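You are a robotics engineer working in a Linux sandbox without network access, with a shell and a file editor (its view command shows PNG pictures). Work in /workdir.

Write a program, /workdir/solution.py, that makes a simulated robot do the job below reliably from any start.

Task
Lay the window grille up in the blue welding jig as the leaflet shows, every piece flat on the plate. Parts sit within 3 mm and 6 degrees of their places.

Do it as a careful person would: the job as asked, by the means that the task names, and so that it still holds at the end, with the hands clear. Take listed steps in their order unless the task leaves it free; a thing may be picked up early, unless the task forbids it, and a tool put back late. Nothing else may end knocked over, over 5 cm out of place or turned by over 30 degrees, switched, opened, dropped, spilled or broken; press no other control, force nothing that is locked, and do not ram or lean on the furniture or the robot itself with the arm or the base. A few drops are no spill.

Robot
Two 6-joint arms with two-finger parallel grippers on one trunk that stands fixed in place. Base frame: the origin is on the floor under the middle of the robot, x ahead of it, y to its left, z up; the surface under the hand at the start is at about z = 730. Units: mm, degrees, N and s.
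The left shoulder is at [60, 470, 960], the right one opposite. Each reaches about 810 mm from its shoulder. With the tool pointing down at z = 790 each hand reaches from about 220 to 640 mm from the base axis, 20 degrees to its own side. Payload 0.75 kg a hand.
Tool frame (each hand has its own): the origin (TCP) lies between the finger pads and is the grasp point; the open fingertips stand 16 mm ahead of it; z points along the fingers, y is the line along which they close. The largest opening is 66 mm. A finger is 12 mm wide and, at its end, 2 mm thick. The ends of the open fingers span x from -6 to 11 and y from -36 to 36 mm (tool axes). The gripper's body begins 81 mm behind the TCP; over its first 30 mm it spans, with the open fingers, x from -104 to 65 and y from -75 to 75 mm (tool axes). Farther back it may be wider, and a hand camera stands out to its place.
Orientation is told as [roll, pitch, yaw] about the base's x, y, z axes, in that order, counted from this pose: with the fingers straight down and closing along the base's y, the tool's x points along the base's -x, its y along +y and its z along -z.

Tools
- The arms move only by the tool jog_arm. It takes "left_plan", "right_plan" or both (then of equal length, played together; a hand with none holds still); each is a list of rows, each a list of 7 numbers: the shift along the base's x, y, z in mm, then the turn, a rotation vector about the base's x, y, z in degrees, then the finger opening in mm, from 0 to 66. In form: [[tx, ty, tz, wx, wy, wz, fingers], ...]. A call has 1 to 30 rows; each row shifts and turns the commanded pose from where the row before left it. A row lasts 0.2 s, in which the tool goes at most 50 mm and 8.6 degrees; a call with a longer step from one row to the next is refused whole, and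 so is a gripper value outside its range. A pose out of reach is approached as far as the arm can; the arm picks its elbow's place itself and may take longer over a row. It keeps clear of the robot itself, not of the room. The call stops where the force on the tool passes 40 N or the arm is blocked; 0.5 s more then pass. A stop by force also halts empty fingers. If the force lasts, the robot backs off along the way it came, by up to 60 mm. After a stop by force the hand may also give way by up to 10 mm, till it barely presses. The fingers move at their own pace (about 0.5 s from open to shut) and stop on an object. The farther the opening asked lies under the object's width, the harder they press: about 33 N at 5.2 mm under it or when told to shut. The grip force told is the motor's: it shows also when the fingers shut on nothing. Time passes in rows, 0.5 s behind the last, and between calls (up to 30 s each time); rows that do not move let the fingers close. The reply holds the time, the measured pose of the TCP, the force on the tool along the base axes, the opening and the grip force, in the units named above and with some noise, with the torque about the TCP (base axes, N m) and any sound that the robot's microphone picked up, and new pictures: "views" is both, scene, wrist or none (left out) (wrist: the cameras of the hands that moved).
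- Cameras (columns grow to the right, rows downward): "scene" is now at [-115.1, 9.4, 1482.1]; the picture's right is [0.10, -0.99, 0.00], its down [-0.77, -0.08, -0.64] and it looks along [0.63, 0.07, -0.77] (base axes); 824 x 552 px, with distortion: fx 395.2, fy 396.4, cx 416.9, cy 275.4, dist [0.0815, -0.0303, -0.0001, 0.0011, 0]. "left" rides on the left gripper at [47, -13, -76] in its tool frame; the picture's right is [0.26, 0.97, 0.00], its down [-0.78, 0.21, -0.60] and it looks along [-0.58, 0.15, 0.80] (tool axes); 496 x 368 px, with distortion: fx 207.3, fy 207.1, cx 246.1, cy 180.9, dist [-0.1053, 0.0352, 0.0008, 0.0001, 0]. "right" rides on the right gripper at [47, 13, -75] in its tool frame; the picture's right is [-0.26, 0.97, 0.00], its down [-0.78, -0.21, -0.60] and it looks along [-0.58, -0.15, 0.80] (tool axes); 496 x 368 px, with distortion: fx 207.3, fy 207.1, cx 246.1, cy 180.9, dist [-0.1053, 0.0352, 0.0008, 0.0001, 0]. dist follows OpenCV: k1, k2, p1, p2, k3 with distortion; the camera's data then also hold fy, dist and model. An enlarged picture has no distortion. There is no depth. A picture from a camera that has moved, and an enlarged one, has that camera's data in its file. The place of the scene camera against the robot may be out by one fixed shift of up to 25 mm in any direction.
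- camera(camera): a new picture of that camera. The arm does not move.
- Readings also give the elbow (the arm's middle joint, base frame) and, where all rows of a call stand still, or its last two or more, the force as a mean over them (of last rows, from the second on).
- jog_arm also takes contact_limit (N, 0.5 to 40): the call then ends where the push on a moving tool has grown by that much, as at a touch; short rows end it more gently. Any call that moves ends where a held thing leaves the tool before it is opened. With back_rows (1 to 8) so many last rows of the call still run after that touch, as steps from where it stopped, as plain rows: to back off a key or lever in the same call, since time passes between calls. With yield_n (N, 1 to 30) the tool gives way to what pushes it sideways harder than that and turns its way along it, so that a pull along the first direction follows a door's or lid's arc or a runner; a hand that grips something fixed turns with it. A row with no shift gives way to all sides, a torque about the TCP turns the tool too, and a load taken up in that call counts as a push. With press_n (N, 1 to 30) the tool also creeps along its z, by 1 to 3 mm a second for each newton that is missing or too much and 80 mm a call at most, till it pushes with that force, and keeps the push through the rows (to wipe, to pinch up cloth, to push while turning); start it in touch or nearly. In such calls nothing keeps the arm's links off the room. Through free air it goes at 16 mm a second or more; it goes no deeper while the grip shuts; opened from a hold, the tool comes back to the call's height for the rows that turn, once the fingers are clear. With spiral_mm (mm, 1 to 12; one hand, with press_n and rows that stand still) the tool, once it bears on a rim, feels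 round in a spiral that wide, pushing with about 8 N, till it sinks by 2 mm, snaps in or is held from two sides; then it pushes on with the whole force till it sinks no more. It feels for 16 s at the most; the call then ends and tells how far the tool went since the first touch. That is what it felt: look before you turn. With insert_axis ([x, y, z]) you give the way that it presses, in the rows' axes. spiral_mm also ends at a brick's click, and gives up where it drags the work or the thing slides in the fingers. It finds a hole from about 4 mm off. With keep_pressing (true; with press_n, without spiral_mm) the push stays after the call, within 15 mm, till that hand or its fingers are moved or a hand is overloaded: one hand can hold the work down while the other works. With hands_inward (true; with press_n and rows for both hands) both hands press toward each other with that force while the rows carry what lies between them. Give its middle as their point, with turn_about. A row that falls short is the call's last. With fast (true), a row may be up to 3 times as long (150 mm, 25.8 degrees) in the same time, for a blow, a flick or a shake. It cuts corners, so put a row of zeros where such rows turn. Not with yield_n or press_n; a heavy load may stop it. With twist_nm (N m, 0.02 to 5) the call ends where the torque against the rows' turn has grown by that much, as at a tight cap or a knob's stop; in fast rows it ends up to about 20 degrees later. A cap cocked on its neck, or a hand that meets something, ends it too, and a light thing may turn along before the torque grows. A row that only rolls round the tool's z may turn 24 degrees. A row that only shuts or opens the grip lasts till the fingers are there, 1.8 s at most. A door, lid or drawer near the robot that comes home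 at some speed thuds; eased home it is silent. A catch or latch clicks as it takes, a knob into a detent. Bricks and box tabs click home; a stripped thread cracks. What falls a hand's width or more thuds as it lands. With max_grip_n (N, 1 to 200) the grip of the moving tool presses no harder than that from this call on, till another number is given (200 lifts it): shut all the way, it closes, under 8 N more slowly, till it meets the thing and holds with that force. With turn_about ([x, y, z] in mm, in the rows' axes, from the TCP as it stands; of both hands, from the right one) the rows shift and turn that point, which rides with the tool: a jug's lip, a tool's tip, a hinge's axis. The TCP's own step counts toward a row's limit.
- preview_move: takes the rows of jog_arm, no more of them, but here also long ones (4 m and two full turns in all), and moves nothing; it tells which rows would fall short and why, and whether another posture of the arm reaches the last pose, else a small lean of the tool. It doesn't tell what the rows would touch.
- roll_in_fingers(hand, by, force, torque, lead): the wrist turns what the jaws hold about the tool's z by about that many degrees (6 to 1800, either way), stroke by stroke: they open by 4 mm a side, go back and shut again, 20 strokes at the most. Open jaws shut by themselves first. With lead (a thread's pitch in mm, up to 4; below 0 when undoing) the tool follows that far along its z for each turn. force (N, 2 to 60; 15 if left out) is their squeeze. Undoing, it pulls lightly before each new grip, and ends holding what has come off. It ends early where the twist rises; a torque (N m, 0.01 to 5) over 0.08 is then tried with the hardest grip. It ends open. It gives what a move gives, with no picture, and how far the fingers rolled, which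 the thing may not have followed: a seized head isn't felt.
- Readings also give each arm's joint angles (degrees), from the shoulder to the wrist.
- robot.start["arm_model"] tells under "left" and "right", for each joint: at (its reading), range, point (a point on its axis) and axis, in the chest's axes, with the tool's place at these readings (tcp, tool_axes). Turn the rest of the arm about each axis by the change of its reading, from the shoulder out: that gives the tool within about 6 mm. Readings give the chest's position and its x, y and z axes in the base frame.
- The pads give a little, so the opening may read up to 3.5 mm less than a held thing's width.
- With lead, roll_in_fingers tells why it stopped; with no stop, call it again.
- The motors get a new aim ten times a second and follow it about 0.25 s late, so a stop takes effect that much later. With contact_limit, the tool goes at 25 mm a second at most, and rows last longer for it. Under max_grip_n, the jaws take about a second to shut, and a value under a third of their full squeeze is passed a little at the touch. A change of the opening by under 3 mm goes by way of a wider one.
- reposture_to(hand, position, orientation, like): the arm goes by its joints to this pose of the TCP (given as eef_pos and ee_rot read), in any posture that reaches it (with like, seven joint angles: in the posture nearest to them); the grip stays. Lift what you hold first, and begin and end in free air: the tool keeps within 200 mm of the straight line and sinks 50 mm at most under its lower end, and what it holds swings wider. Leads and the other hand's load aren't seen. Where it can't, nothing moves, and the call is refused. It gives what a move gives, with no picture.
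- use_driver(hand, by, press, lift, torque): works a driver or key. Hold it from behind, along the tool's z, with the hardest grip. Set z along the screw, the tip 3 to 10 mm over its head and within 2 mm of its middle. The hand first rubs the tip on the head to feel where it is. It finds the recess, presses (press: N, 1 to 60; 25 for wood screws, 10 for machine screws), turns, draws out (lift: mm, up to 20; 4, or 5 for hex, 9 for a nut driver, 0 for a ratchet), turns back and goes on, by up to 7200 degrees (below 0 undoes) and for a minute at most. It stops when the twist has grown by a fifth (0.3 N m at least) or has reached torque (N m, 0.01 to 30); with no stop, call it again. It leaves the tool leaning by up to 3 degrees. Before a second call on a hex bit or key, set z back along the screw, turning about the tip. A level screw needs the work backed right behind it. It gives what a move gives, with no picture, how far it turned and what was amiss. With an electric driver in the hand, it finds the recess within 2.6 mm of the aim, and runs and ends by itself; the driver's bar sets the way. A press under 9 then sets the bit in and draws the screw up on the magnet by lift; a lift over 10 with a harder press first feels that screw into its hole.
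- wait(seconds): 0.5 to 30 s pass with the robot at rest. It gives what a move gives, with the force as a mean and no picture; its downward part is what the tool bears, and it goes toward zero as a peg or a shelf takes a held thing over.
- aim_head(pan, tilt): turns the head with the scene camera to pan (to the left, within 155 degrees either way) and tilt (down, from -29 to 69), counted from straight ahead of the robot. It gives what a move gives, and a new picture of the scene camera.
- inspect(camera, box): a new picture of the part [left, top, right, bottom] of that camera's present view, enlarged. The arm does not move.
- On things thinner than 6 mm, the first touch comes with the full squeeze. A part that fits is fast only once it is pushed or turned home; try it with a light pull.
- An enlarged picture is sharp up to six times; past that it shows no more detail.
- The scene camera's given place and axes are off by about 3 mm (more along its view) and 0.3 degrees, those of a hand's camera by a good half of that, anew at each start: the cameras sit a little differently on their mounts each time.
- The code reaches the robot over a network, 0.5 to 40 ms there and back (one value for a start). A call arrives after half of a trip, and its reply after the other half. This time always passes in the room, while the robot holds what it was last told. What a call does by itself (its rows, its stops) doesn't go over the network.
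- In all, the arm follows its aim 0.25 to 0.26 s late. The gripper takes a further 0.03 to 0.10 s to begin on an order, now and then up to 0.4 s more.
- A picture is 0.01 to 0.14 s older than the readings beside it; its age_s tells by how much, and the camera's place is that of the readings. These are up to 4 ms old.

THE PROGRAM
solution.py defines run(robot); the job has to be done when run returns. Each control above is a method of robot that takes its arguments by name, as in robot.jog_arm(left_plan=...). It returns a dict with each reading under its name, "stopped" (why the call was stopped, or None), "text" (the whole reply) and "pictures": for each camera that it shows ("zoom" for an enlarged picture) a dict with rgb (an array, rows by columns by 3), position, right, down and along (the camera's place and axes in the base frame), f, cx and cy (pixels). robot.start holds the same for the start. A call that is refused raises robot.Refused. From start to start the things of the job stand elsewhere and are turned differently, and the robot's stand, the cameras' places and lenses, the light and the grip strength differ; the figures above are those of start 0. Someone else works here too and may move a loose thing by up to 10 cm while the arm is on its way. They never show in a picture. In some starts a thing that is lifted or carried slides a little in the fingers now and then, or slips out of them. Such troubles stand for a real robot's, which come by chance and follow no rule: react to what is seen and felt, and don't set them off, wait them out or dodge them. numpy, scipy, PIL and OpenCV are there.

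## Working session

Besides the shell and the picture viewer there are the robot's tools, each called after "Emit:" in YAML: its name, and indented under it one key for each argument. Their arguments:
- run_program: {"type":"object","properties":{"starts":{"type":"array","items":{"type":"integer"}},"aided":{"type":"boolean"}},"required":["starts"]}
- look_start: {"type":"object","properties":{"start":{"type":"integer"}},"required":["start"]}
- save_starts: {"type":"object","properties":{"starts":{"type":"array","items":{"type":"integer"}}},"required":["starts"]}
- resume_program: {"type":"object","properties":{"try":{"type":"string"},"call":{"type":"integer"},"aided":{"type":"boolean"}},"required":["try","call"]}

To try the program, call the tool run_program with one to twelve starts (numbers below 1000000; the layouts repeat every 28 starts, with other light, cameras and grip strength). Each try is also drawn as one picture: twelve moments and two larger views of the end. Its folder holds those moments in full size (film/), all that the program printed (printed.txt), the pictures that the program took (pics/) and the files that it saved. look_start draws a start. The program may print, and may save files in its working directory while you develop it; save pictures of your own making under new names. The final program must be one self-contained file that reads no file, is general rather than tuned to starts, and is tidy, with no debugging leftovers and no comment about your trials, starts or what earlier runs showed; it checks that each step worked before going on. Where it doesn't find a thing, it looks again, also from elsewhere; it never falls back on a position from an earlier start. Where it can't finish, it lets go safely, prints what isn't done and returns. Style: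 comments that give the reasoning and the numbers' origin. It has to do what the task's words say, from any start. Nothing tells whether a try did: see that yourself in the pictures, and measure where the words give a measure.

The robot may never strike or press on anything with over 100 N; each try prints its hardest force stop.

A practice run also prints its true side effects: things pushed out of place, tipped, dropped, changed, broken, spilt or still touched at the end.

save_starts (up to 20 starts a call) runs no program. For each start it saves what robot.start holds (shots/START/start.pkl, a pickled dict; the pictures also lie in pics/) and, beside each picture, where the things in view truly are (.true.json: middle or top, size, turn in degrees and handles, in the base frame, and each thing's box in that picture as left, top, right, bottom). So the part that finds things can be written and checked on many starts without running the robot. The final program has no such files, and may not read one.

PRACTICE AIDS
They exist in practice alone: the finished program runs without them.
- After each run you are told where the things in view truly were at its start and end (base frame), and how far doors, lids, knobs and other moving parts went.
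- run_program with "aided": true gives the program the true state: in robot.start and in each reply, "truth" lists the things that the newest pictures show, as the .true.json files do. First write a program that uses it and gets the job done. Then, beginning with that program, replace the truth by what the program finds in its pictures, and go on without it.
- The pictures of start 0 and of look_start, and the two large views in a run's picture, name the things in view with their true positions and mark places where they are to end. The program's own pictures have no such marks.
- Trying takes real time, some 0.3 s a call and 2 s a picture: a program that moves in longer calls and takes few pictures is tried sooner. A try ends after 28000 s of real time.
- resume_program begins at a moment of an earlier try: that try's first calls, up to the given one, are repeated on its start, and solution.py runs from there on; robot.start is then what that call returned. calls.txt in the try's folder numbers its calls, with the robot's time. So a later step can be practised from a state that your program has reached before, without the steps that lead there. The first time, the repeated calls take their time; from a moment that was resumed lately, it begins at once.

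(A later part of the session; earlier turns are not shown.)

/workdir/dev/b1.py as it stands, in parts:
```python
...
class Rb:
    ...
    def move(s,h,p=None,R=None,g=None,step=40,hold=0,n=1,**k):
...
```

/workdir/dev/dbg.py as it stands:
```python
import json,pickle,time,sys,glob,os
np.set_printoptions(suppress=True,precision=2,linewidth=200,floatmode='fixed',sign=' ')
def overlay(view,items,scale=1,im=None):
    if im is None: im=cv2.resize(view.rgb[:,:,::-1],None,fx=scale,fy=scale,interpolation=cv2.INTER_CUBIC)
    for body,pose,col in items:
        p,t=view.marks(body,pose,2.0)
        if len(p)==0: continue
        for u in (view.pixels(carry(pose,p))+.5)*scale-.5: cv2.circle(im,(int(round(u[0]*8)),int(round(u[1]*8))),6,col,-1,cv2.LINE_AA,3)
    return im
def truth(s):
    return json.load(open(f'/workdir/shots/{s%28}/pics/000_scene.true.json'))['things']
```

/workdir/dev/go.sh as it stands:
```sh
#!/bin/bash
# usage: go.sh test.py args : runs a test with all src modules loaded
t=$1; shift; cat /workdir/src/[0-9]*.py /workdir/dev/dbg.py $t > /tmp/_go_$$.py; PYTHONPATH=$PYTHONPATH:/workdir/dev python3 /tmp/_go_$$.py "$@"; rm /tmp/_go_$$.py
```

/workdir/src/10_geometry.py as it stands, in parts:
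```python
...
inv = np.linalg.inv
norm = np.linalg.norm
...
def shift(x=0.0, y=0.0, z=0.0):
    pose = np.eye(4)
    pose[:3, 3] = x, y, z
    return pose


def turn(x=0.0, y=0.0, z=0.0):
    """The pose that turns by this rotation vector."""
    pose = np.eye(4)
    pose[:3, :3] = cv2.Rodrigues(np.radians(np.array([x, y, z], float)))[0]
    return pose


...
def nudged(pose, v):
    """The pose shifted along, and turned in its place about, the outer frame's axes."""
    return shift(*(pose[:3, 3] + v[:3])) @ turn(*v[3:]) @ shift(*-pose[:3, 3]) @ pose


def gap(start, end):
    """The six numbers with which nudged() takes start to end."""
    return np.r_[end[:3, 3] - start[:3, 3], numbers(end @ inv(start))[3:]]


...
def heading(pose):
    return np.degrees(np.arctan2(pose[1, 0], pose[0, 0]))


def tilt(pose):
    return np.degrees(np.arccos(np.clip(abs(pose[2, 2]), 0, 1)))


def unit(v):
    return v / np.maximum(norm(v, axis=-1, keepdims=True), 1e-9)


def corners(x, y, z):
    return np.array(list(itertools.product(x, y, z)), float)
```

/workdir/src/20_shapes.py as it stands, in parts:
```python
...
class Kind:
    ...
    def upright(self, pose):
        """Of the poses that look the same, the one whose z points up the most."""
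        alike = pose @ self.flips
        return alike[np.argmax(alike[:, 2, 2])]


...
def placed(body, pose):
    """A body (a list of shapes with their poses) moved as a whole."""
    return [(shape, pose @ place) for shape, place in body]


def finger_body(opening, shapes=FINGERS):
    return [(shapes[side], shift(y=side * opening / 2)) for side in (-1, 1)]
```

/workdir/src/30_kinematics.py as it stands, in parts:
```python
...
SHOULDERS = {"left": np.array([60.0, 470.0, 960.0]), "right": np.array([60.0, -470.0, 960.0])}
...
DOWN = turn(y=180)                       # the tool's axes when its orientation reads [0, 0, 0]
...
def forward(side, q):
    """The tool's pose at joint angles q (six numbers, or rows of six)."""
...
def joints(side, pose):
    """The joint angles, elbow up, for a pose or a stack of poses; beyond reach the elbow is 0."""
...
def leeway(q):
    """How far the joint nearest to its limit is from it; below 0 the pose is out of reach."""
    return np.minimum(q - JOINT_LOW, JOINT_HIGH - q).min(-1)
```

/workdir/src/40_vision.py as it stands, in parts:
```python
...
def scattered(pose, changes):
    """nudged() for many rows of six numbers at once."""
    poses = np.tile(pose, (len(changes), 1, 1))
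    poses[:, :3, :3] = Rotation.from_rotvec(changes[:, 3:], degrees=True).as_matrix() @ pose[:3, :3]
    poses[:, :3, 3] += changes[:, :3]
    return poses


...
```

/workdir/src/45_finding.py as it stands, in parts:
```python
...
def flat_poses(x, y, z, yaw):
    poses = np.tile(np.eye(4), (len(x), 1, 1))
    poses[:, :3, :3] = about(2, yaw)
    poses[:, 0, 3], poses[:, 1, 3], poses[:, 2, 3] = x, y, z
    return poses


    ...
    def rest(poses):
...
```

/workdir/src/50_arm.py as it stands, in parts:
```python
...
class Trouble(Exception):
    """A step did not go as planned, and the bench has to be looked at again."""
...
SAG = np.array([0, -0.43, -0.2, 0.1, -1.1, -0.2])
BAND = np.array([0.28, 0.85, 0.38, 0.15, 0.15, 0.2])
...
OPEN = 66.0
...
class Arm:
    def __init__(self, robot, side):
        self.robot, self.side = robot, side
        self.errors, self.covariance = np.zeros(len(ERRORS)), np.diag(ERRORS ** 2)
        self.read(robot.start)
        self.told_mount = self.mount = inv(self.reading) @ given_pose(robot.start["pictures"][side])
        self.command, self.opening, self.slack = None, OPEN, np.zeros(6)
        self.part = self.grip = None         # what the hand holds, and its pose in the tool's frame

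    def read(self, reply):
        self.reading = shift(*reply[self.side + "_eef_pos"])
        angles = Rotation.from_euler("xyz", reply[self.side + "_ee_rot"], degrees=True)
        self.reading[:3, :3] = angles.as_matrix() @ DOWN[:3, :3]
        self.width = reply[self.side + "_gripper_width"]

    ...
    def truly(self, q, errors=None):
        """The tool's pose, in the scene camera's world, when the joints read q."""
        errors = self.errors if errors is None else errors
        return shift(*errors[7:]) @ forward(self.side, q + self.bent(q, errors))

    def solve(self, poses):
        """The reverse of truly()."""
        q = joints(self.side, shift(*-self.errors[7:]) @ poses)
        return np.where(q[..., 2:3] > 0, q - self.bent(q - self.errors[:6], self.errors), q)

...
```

```bash
cd /workdir; sed -i '/^from scipy.optimize/d' src/10_geometry.py; sed -i 's/^import json,pickle,time,sys,glob,os/import json,pickle,time,sys,glob,os\nfrom scipy.optimize import least_squares/' dev/dbg.py
python3 - <<'EOF'
p='/workdir/src/50_arm.py'; s=open(p).read()
s=s.replace("self.part = self.grip = None         # what the hand holds, and its pose in the tool's frame","self.part = self.grasp = None        # what the hand holds, and the tool's pose in that part's frame")
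s+='''
    # ---- How it moves

    def rows(self, path, afresh=False):
        """Rows that take the joints through a path of angles.

        A joint that goes on its way keeps the lag it has now, and one that turns back is first led
        across its band. After a touch or over a long way the present lag means nothing: afresh.
        """
        last, rows = self.q, []
        lag = joints(self.side, self.command) - last
        if afresh:
            self.slack = np.clip(lag - SAG, -BAND, BAND)
        sag = SAG if afresh else lag - self.slack
        for q in path:
            self.slack, last = np.clip(self.slack + 12 * (q - last), -BAND, BAND), q
            step = gap(self.command, forward(self.side, q + sag + self.slack))
            count = int(max(norm(step[:3]) / 48, norm(step[3:]) / 8.2)) + 1
            step = np.r_[(step[:3] / count).round(1), (step[3:] / count).round(2)]     # as the robot rounds them
            for _ in range(count):
                rows.append([*step.tolist(), self.opening])
                self.command = nudged(self.command, step)
        return rows

    def line(self, goal, count=None):
        """Joint angles along a straight way to a pose, at 30 mm and 10 degrees a second."""
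        start = self.pose
        way = gap(start, goal)
        count = count or int(max(norm(way[:3]) / 6, norm(way[3:]) / 2)) + 1
        path = self.solve(scattered(start, np.outer(np.arange(1, count + 1) / count, way)))
        if leeway(path[-1]) < -8:
            raise Trouble("a pose is out of reach")
        return path

    def slide(self, goal):
        """A short, fine move. A shoulder that turns back loses its way by some millimetres, so where
        it would have to rise by a trifle it stays, and the other joints make up for it."""
        path = self.line(goal)
        rise = self.q[1] - path[:, 1]
        if self.slack[1] > 0 and 0 < rise.max() < 0.8:
            tip = self.truly(path[-1] + np.r_[np.zeros((1, 6)), 0.01 * np.eye(6)]) @ shift(*TIP)
            effects = np.array([gap(tip[0], pose) * [1, 1, 0.5, 1, 1, 2] for pose in tip[1:]]).T
            amends = np.linalg.lstsq(np.delete(effects, 1, 1), -effects[:, 1], rcond=None)[0]
            path += np.outer(np.maximum(rise, 0), np.insert(amends, 1, 1))
        play({self: self.rows(path)})

    def miss(self, goal):
        """What the fingertips still lack to a pose."""
        return gap(self.pose @ shift(*TIP), goal @ shift(*TIP))

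    def home_in(self, goal, lowest):
        """Comes over a pose exactly, in steps that each sink a little, down to lowest mm over it."""
        for _ in range(5):
            miss = self.miss(goal)
            if norm(miss[:2]) < 0.7 and norm(miss[3:]) < 0.8:
                break
            self.slide(shift(z=max(-miss[2] - 3, lowest)) @ goal)

    def lowest(self, poses):
        """The height of the lowest point of hand and load at each pose."""
        points = np.concatenate([carry(place, shape.points) for shape, place in finger_body(OPEN)] + [PALM.points])
        if self.part is not None:
            points = np.r_[points, carry(inv(self.grasp), self.part.kind.shape.points)]
        return carry(poses, points)[..., 2].min(-1)

    def over(self, pose, z):
        """The pose raised till nothing of hand and load lies below z."""
        return shift(z=max(z - self.lowest(pose), 0)) @ pose

    def rise(self, z):
        """Straight up. The shoulder's band is crossed first, or the elbow would dip the hand."""
        goal = self.over(self.pose, z)
        if goal[2, 3] > self.pose[2, 3] + 6:
            path = self.line(goal, int((goal[2, 3] - self.pose[2, 3]) / 12) + 1)
            play({self: self.rows(np.r_[[self.q - 0.15 * np.eye(6)[1]], path], afresh=True)})

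    def travel(self, goal, z):
        """Goes joint by joint to a pose, with hand and load above z till it comes down on it."""
        self.rise(z)
        top = self.over(shift(z=12) @ goal, z)
        start, end = self.q, self.solve(top)
        if leeway(end) < -8:
            raise Trouble("a pose is out of reach")
        # At 20 degrees a second, with a soft start and end, a load does not swing in the fingers.
        share = np.linspace(0, 1, int(abs(end - start).max() / 4) + 4)[1:]
        share = share - np.sin(2 * np.pi * share) / (4 * np.pi)
        poses = self.truly(start + np.outer(share, end - start))
        poses[:, 2, 3] += np.maximum(z - self.lowest(poses), 0)
        down = scattered(top, np.outer([0, 0.4, 0.7, 1, 1], gap(top, goal)))
        play({self: self.rows(self.solve(np.r_[poses, down]), afresh=True)})

    def fingers(self, opening):
        """Opens or shuts the hand in three steps, so that it does not flick a part away."""
        steps = np.linspace(np.clip(self.width, 0, OPEN), opening, 4)[1:].round(1)
        self.opening = float(steps[-1])
        play({self: [[0] * 6 + [float(step)] for step in steps]})

    def take_command(self, pose):
        """Goes to a pose as the robot reads it. That is the one way to know the command for sure."""
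        angles = Rotation.from_matrix(pose[:3, :3] @ DOWN[:3, :3].T).as_euler("xyz", degrees=True).round(1)
        self.command = shift(*pose[:3, 3].round(1))
        self.command[:3, :3] = Rotation.from_euler("xyz", angles, degrees=True).as_matrix() @ DOWN[:3, :3]
        self.read(self.robot.reposture_to(hand=self.side, position=self.command[:3, 3].tolist(),
                                          orientation=angles.tolist()))


def play(plans):
    """Runs the rows of one arm, or of both together."""
    length = max(map(len, plans.values()))
    plans = {arm: rows + [[0] * 6 + [arm.opening]] * (length - len(rows)) for arm, rows in plans.items()}
    for i in range(0, length, 30):
        reply = next(iter(plans)).robot.jog_arm(
            views="none", **{arm.side + "_plan": rows[i:i + 30] for arm, rows in plans.items()})
        for arm in plans:
            arm.read(reply)
        if reply["stopped"]:
            for arm in plans:
                arm.command = forward(arm.side, arm.q + SAG)
            raise Trouble("the arm was stopped: " + str(reply["stopped"]))
'''
open(p,'w').write(s)
EOF
cat > src/55_planning.py <<'EOF'


# ----------------------------------------------------------------------------------------------
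# Planning: where each part belongs, how it can be held, and what hand and arm can get at.
# ----------------------------------------------------------------------------------------------

class Part:
    def __init__(self, kind, pose):
        self.kind, self.pose = kind, kind.upright(pose)
        self.slot = None                     # set once it has been seen to lie in its place
        self.failures = 0

    @property
    def on_side(self):
        """Whether it has to be turned over before it fits."""
        return tilt(self.pose) > 45


def dipped(place, way, angle):
    """The pose tilted so that the side toward this direction is the lower one."""
    return nudged(place, np.r_[0, 0, 0, angle * np.cross([0, 0, 1], way)])


class Slot:
    """A part's place in the jig's frame, and the ways into it: four poses each.

    The arm is good to 1.5 mm and the slots leave 0.5 mm, so the jig itself has to guide the part.
    """

    def __init__(self, kind, x, y, yaw, sides):
        self.kind, self.place = kind, shift(x, y, 10) @ turn(z=yaw)
        self.ways = np.array([self.way(unit(np.array([*side, 0.0]))) for side in sides])

    def way(self, side):
        if self.kind.is_mitred:
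            # Down over the chamfers of the blocks, which lead it in. Coming from the outside also
            # widens the gap between the mitres while a short tube passes into it.
            out = 1.2 if self.kind is LONG else 2.4
            steps = [(out, 24, 0), (out, 14, 0), (0.6 * out, 5, 0), (0, -1.5, 0)]
        elif self.kind.is_tube:
            # One end goes in first and is pushed up to the frame, so that the other end passes too.
            steps = [(-3, 19.5, 4.5), (3, 18.5, 4.5), (2, 11, 0), (0, -1.5, 0)]
        else:
            # Likewise a ring: its low side is pushed into the corner, and it is levelled there,
            # 8 mm deep, where the fingers are still clear of the tubes. It drops the rest.
            steps = [(-3.5, 19.5, 12), (3.5, 18, 12), (2.5, 12.5, 0), (0, 12, 0)]
        return [shift(*(along * side + [0, 0, up])) @ dipped(self.place, side, angle) for along, up, angle in steps]


# The leaflet's picture from above, with the places measured between the jig's pins and blocks.
SLOTS = ([Slot(LONG, 0, j * 89.5, 90 - j * 90, [(0, j)]) for j in (-1, 1)]
         + [Slot(SHORT, i * 109.8, 0, -i * 90, [(i, 0)]) for i in (-1, 1)]
         + [Slot(BAR, i * 36.56, 0, 90, [(0, -1), (0, 1)]) for i in (-1, 1)]
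         + [Slot(SQUARE, i * 73.15, 0, 45, [(-1, 0), (1, 0)]) for i in (-1, 1)]
         + [Slot(HOOP, i * 73.15, j * 53, 0, [(-1, j), (1, j)]) for i, j in SIGNS]
         + [Slot(OVAL, 0, j * 39.7, 90, [(-1, j), (1, j)]) for j in (-1, 1)])


class Grasps:
    """The ways to hold a kind of part, as poses of the tool in the part's frame.

    Far parts need a slanting hand. A lean about the closing line leaves the part as it lies; a roll
    across it, a pinch on a ring's wall or a hold off the middle is only good for fetching it nearer.
    Only plain grasps can lay a part in the jig.
    """

    def __init__(self, kind):
        if kind.is_tube:
            sites = [(shift(x) @ turn(z=yaw), 20, x == 0, abs(x) / 8) for x in (0, -20, 20, -40, 40) for yaw in (0, 180)]
        else:
            a, b = kind.shape.points[:, :2].max(0) - 1
            angles = np.radians(np.arange(0, 180, 22.5) if kind is OVAL else [90])
            sites = [(np.eye(4), kind.width, True, 0)] + [
                (shift(a * np.cos(t), b * np.sin(t))
                 @ turn(z=yaw + np.degrees(np.arctan2(a * np.sin(t), b * np.cos(t)))), 2, False, 4)
                for t in angles for yaw in (-90, 90)]
        table = []
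        for (site, width, plain, cost), lean, roll in itertools.product(sites, range(-25, 46, 5), range(-30, 31, 5)):
            if roll and width > 20:
                continue
            sine, cosine = np.sin(np.radians(roll)), np.cos(np.radians(roll))
            corner = 5 * abs(np.sin(np.radians(lean)))             # how much lower a tip's corner is than its middle
            if roll:
                # The lower finger stands 3 mm from the part and just off the floor; the upper one
                # has to pass the part's far edge by 5 mm and to reach some way down behind it.
                low = 2 + corner
                opening = (width + 3) * cosine + (20 - low) * abs(sine) + 5
                tip = np.array([0, np.sign(roll) * (opening / 2 * cosine - width / 2 - 3),
                                low - 10 + opening / 2 * abs(sine)])
                behind = (20 - low) * cosine - (width + 3) * abs(sine) + corner
                holds = [(tip, opening, 3 + (roll / 12) ** 2 + 12 / behind)] * bool(behind > 3)
            else:
                depths = ((13, 0), (8, 1)) if kind.is_tube else ((12, 0), (7.5, 0.3))
                holds = [(np.array([0, 0, 10 - depth]), min(width + room, OPEN), extra + more)
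                         for depth, extra in depths for room, more in ((15, 0), (8, 3))]
            for tip, opening, extra in holds:
                pose = site @ shift(*tip) @ turn(x=roll) @ turn(y=-lean) @ DOWN @ shift(*-TIP)
                # With the hand's camera low the view is poor, and the hand is near the bench.
                table.append((pose, opening, width, plain and not roll, cost + extra + ((lean + 5) / 28) ** 2))
        self.poses, self.openings, self.widths, self.plain, self.costs = map(np.array, zip(*table))


GRASPS = {kind: Grasps(kind) for kind in KINDS}


def strain(q):
    """What a posture costs: one near a limit leaves no room to correct, and beyond it is none."""
    room = leeway(q)
    return np.where(room > 0, (np.maximum(38 - q[..., 2], 0) / 13) ** 2 + 1 / (0.3 + 0.5 * abs(room)), np.inf)


def blade_points():
    """Points all over the last 31 mm of one finger, close enough not to miss a ring's wall."""
    tip, root = np.array(FINGER_SECTIONS[:2], float)
    return np.array([[x, y, z] for share in (0, 0.1, 0.2, 0.3, 0.45, 0.6, 0.8, 1)
                     for z, x0, x1, y0, y1 in [tip + share * (root - tip)]
                     for x in np.linspace(x0, x1, 4) for y in (y0, y1)])


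class Ground:
    """The height of the bench and of all that lies on it, for each square millimetre."""

    CORNER = np.array([100, -750])
    BLADE = blade_points()
    BULK = np.concatenate([a + np.outer(np.linspace(0, 1, 7), b - a) for a, b, _, _ in PALM.edges
                           if min(a[2], b[2]) > -90])

    def __init__(self, jig, board, parts):
        self.table = board[2, 3] - SLAB
        self.heights = np.full((850, 1500), self.table, np.float32)
        self.heights[:70] += 130                                   # the robot's own platform
        things = placed(BOARD, board) + placed(JIG, jig) + [(part.kind.shape, part.pose) for part in parts]
        for solid in sorted((carry(pose, s) for shape, pose in things for s in shape.solids), key=lambda s: s[:, 2].max()):
            self.paint(solid, solid[:, 2].max())
        self.widened = {}

    def paint(self, points, z):
        outline = cv2.convexHull(np.rint(8 * (points[:, 1::-1] - self.CORNER[::-1])).astype(np.int32))
        cv2.fillConvexPoly(self.heights, outline, float(z), shift=3)

    def under(self, points, margin):
        """The greatest height within a margin of each point."""
        if margin not in self.widened:
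            disc = cv2.getStructuringElement(cv2.MORPH_ELLIPSE, (2 * margin + 1,) * 2)
            self.widened[margin] = cv2.dilate(self.heights, disc)
        cells = np.clip(np.rint(points[..., :2] - self.CORNER), 0, np.array(self.heights.shape) - 1).astype(int)
        return self.widened[margin][cells[..., 0], cells[..., 1]]

    def admits(self, tools, openings, margin=2):
        """Whether a hand that comes straight down to each of these poses stays clear of everything."""
        blades = self.BLADE + np.multiply.outer(np.broadcast_to(openings, len(tools)), [[0, 0.5, 0]])
        blades = carry(tools, np.concatenate([blades, blades * [1, -1, 1]], 1))
        bulk = carry(tools, self.BULK)
        return ((blades[..., 2] > self.under(blades, margin) + 1).all(1)
                & (bulk[..., 2] > self.under(bulk, 12) + 5).all(1))


def cheapest(costs, check):
    """The index of the lowest cost that passes a dearer check, or None."""
    order = np.argsort(costs, axis=None)[:np.isfinite(costs).sum()]
    for i in range(0, len(order), 200):
        index = np.unravel_index(order[i:i + 200], costs.shape)
        passed = np.flatnonzero(check(*index))
        if len(passed):
            return tuple(k[passed[0]] for k in index)
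    return None


def laying_costs(arm, slot, jig, grasps, ground):
    """What it costs to lay a part in a slot, for each of its spins, the slot's ways and these grasps."""
    tools = (jig @ slot.ways)[None, :, :, None] @ (slot.kind.spins[:, None] @ grasps)[:, None, None]
    costs = strain(arm.solve(tools)).max(2)
    # Levelling swings the wrist away from the low side. Toward the shoulder, that would turn it back.
    outward = unit(tools[:, :, 0, :, :2, 3] - SHOULDERS[arm.side][:2])
    sides = unit((jig @ slot.ways)[:, 1, :2, 3] - (jig @ slot.ways)[:, 0, :2, 3] + 1e-6)
    costs += 1.5 * np.maximum((outward * sides[:, None]).sum(-1), 0) * (not slot.kind.is_mitred)
    index = np.nonzero(np.isfinite(costs))
    for step, room in ((1, 0), (3, 8)):
        clear = ground.admits(tools[:, :, step][index], slot.kind.width + room, 1)
        costs[tuple(k[~clear] for k in index)] = np.inf
    return costs


def holding_frame(part):
    """The part's frame, or for a tube on its side the one that a quarter turn sets upright."""
    frames = part.pose @ np.array([turn(x=angle) for angle in (0, 90, -90)[:3 if part.kind.is_tube else 1]])
    return frames[np.argmax(frames[:, 2, 2])]


def best_pick(arm, part, ground, onward):
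    """The cheapest grasp of a part, given what each will cost later: cost, its number, the tool's pose."""
    grasps = GRASPS[part.kind]
    tools = holding_frame(part) @ part.kind.spins[:, None] @ grasps.poses
    costs = strain(arm.solve(tools)) + grasps.costs + onward
    # What has failed is not tried again in just the same way.
    costs = costs + min(part.failures, 3) * 2 * RANDOM.random(costs.shape)
    index = cheapest(costs, lambda spin, grasp: ground.admits(tools[spin, grasp], grasps.openings[grasp]))
    return (np.inf, None, None) if index is None else (costs[index], index[1], tools[index])


def free_spots(kind, ground, board, jig, count):
    """Random level poses where a part would lie steady and touch nothing, and what each costs."""
    # The table is known to reach at least 110 mm in front of the board and as far as its ends.
    places = np.r_[RANDOM.uniform((262, board[1, 3] - 430), (640, board[1, 3] + 430), (9000, 2)),
                   carry(jig, RANDOM.uniform(-70, 70, (5000, 3)))[:, :2]]
    poses = flat_poses(*places.T, 0, heading(jig) + 15 * RANDOM.integers(24, size=len(places)))
    a, b = kind.shape.points[:, :2].max(0)
    grid = corners(np.linspace(-a, a, int(a / 4) + 2), np.linspace(-b, b, int(b / 4) + 2), [0])
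    points = carry(poses, grid[norm(grid[:, :2] / (a, b), axis=1) < (1.05 if kind in (HOOP, OVAL) else 2)])
    level = ground.under(poses[:, :3, 3], 0)
    feet = carry(poses, corners((-0.7 * a, 0.7 * a), (-b - 4, b + 4), [0]))
    good = ((ground.under(points, 6).max(1) < level + 1) & (ground.under(feet, 0).min(1) > level - 1)
            & (level < jig[2, 3] + 1) & (points[..., 0].min(1) > 250) & (abs(points[..., 1] - board[1, 3]).max(1) < 480))
    poses[:, 2, 3] = level + 10
    costs = 1.5 * (ground.under(points, 20).max(1) > level + 1) + 1.0 * (level > jig[2, 3] - 1)
    chosen = np.flatnonzero(good)
    chosen = chosen[RANDOM.permutation(len(chosen))[:count]]
    return poses[chosen], costs[chosen]
EOF
cat > dev/fake.py <<'EOF'
class Fake: pass
def fake_world(s):
    rb=Fake(); rb.start=pickle.load(open(f'/workdir/shots/{s}/start.pkl','rb'))
    arms=[Arm(rb,sd) for sd in('left','right')]
    tr=truth(s); T=lambda t:shift(*t['centre'])@turn(z=t['yaw'])
    jig=T([t for t in tr if t['name']=='welding jig'][0])
    b=[t for t in tr if t['name']=='white job board']; board=shift(563,b[0]['centre'][1] if b else 10,742)@turn(z=90)
    parts=[Part(k,T(t)) for t in tr for k in KINDS if k.name==t['name']]
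    return arms,jig,board,parts
EOF
cat dev/fake.py >> dev/dbg.py
cat > dev/t7.py <<'EOF'
print({k.name:(len(g.poses),g.plain.sum()) for k,g in GRASPS.items()})
arms,jig,board,parts=fake_world(0)
for yaw,x,y in[(-90,415,0),(-90,430,0),(-90,445,0),(-90,430,30),(0,410,0),(0,425,0)]:
    jig=shift(x,y,754)@turn(z=yaw); done=[]; row=[]; t0=time.time()
    for sl in SLOTS:
        G=Ground(jig,board,done); g=GRASPS[sl.kind]; r=[]
        for a in arms:
            c=laying_costs(a,sl,jig,g.poses[g.plain],G).min((0,1))+g.costs[g.plain]; r.append('%.1f'%c.min() if np.isfinite(c.min()) else '-')
        row.append(sl.kind.name[:1]+'/'.join(r)); done.append(Part(sl.kind,jig@sl.place))
    print(yaw,x,y,' '.join(row),'t%.1f'%(time.time()-t0))
for s in range(28):
    arms,jig,board,parts=fake_world(s); G=Ground(jig,board,parts); row=[]; t0=time.time()
    for p in parts:
        c,i,T=min((best_pick(a,p,G,0) for a in arms),key=lambda r:r[0])
        if c>5:
            if i is None: row.append(p.kind.name[:8]+' NONE'); continue
            g=GRASPS[p.kind]; R=g.poses[i]
            row.append('%s c%.0f roll%.0f tilt%.0f w%d x%.0f'%(p.kind.name[:8],c,np.degrees(np.arcsin(R[2,1])),tilt(R),g.widths[i],carry(R,TIP)[0]))
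    if row: print(s,'; '.join(row))
EOF
dev/go.sh dev/t7.py
```

```text
{'long mitred tube': (2400, np.int64(120)), 'short mitred tube': (2400, np.int64(120)), 'square-cut tube': (2400, np.int64(120)), 'brass square': (540, np.int64(60)), 'round hoop': (540, np.int64(60)), 'brass oval': (3900, np.int64(60))}
-90 415 0 l0.1/0.1 l1.0/1.0 s0.1/- s-/0.1 s0.1/0.6 s0.6/0.1 b0.1/1.2 b1.2/0.1 r0.3/0.6 r0.3/2.1 r0.6/0.3 r2.1/0.3 b0.4/0.4 b0.7/0.7 t2.0
-90 430 0 l0.1/0.1 l2.4/2.4 s0.1/- s-/0.1 s0.1/0.8 s0.8/0.1 b0.1/1.3 b1.3/0.1 r0.3/0.7 r0.5/2.5 r0.7/0.3 r2.5/0.5 b0.4/0.4 b0.8/0.8 t1.8
-90 445 0 l0.1/0.1 l3.3/3.3 s0.1/- s-/0.1 s0.2/1.2 s1.2/0.2 b0.1/1.5 b1.5/0.1 r0.4/0.7 r0.5/2.7 r0.7/0.4 r2.7/0.5 b0.5/0.5 b1.0/1.0 t1.5
-90 430 30 l0.1/0.1 l0.8/4.0 s0.1/- s-/0.1 s0.1/4.1 s0.3/0.2 b0.1/1.9 b0.9/0.1 r0.2/1.0 r0.3/3.2 r0.5/0.4 r1.1/0.5 b0.4/0.6 b0.5/2.2 t1.1
0 410 0 l-/0.1 l0.1/- s0.1/0.1 s2.5/2.5 s0.1/0.1 s0.3/0.3 b0.1/0.1 b0.9/0.9 r0.9/0.3 r0.3/0.9 r2.2/0.5 r0.5/2.2 b0.9/0.4 b0.4/0.9 t1.2
0 425 0 l-/0.1 l0.1/- s0.1/0.1 s3.3/3.3 s0.1/0.1 s0.3/0.3 b0.1/0.1 b1.0/1.0 r1.0/0.3 r0.3/1.0 r2.6/0.5 r0.5/2.6 b1.0/0.4 b0.4/1.0 t1.1
0 long mit c9 roll-25 tilt25 w20 x0
1 long mit c8 roll-15 tilt29 w20 x0
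2 long mit c6 roll-10 tilt22 w20 x0; square-c c13 roll-30 tilt36 w20 x0
3 long mit c5 roll-10 tilt14 w20 x0
4 long mit c8 roll-20 tilt25 w20 x0; square-c NONE
5 long mit c19 roll-30 tilt31 w20 x-40
6 long mit c8 roll0 tilt45 w20 x20
7 long mit c8 roll0 tilt45 w20 x20
8 long mit c10 roll-25 tilt25 w20 x0
10 long mit c9 roll-20 tilt32 w20 x0; long mit c7 roll20 tilt22 w20 x0
11 long mit c10 roll25 tilt27 w20 x0
12 long mit c7 roll-15 tilt15 w20 x0; brass ov c14 roll20 tilt40 w2 x-14
13 long mit c6 roll-15 tilt21 w20 x0
14 long mit c8 roll20 tilt22 w20 x0; brass sq NONE
15 long mit c6 roll-10 tilt22 w20 x0; square-c c19 roll-30 tilt31 w20 x40
16 square-c c15 roll-25 tilt32 w20 x-20
17 long mit c6 roll-10 tilt22 w20 x0; square-c c13 roll-30 tilt31 w20 x0
18 long mit c8 roll-20 tilt25 w20 x0
19 long mit c5 roll-10 tilt22 w20 x0; brass ov NONE
20 long mit c6 roll-10 tilt22 w20 x0; square-c c16 roll-30 tilt33 w20 x-20
21 square-c NONE
22 long mit c6 roll-10 tilt27 w20 x0; square-c c13 roll-30 tilt30 w20 x0
23 long mit c13 roll-30 tilt31 w20 x0
24 long mit c9 roll-20 tilt32 w20 x0
25 long mit c7 roll15 tilt29 w20 x0; brass ov c7 roll0 tilt40 w2 x35
26 long mit c8 roll-20 tilt21 w20 x0
27 long mit c6 roll-10 tilt22 w20 x0; square-c c10 roll-25 tilt27 w20 x0
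```

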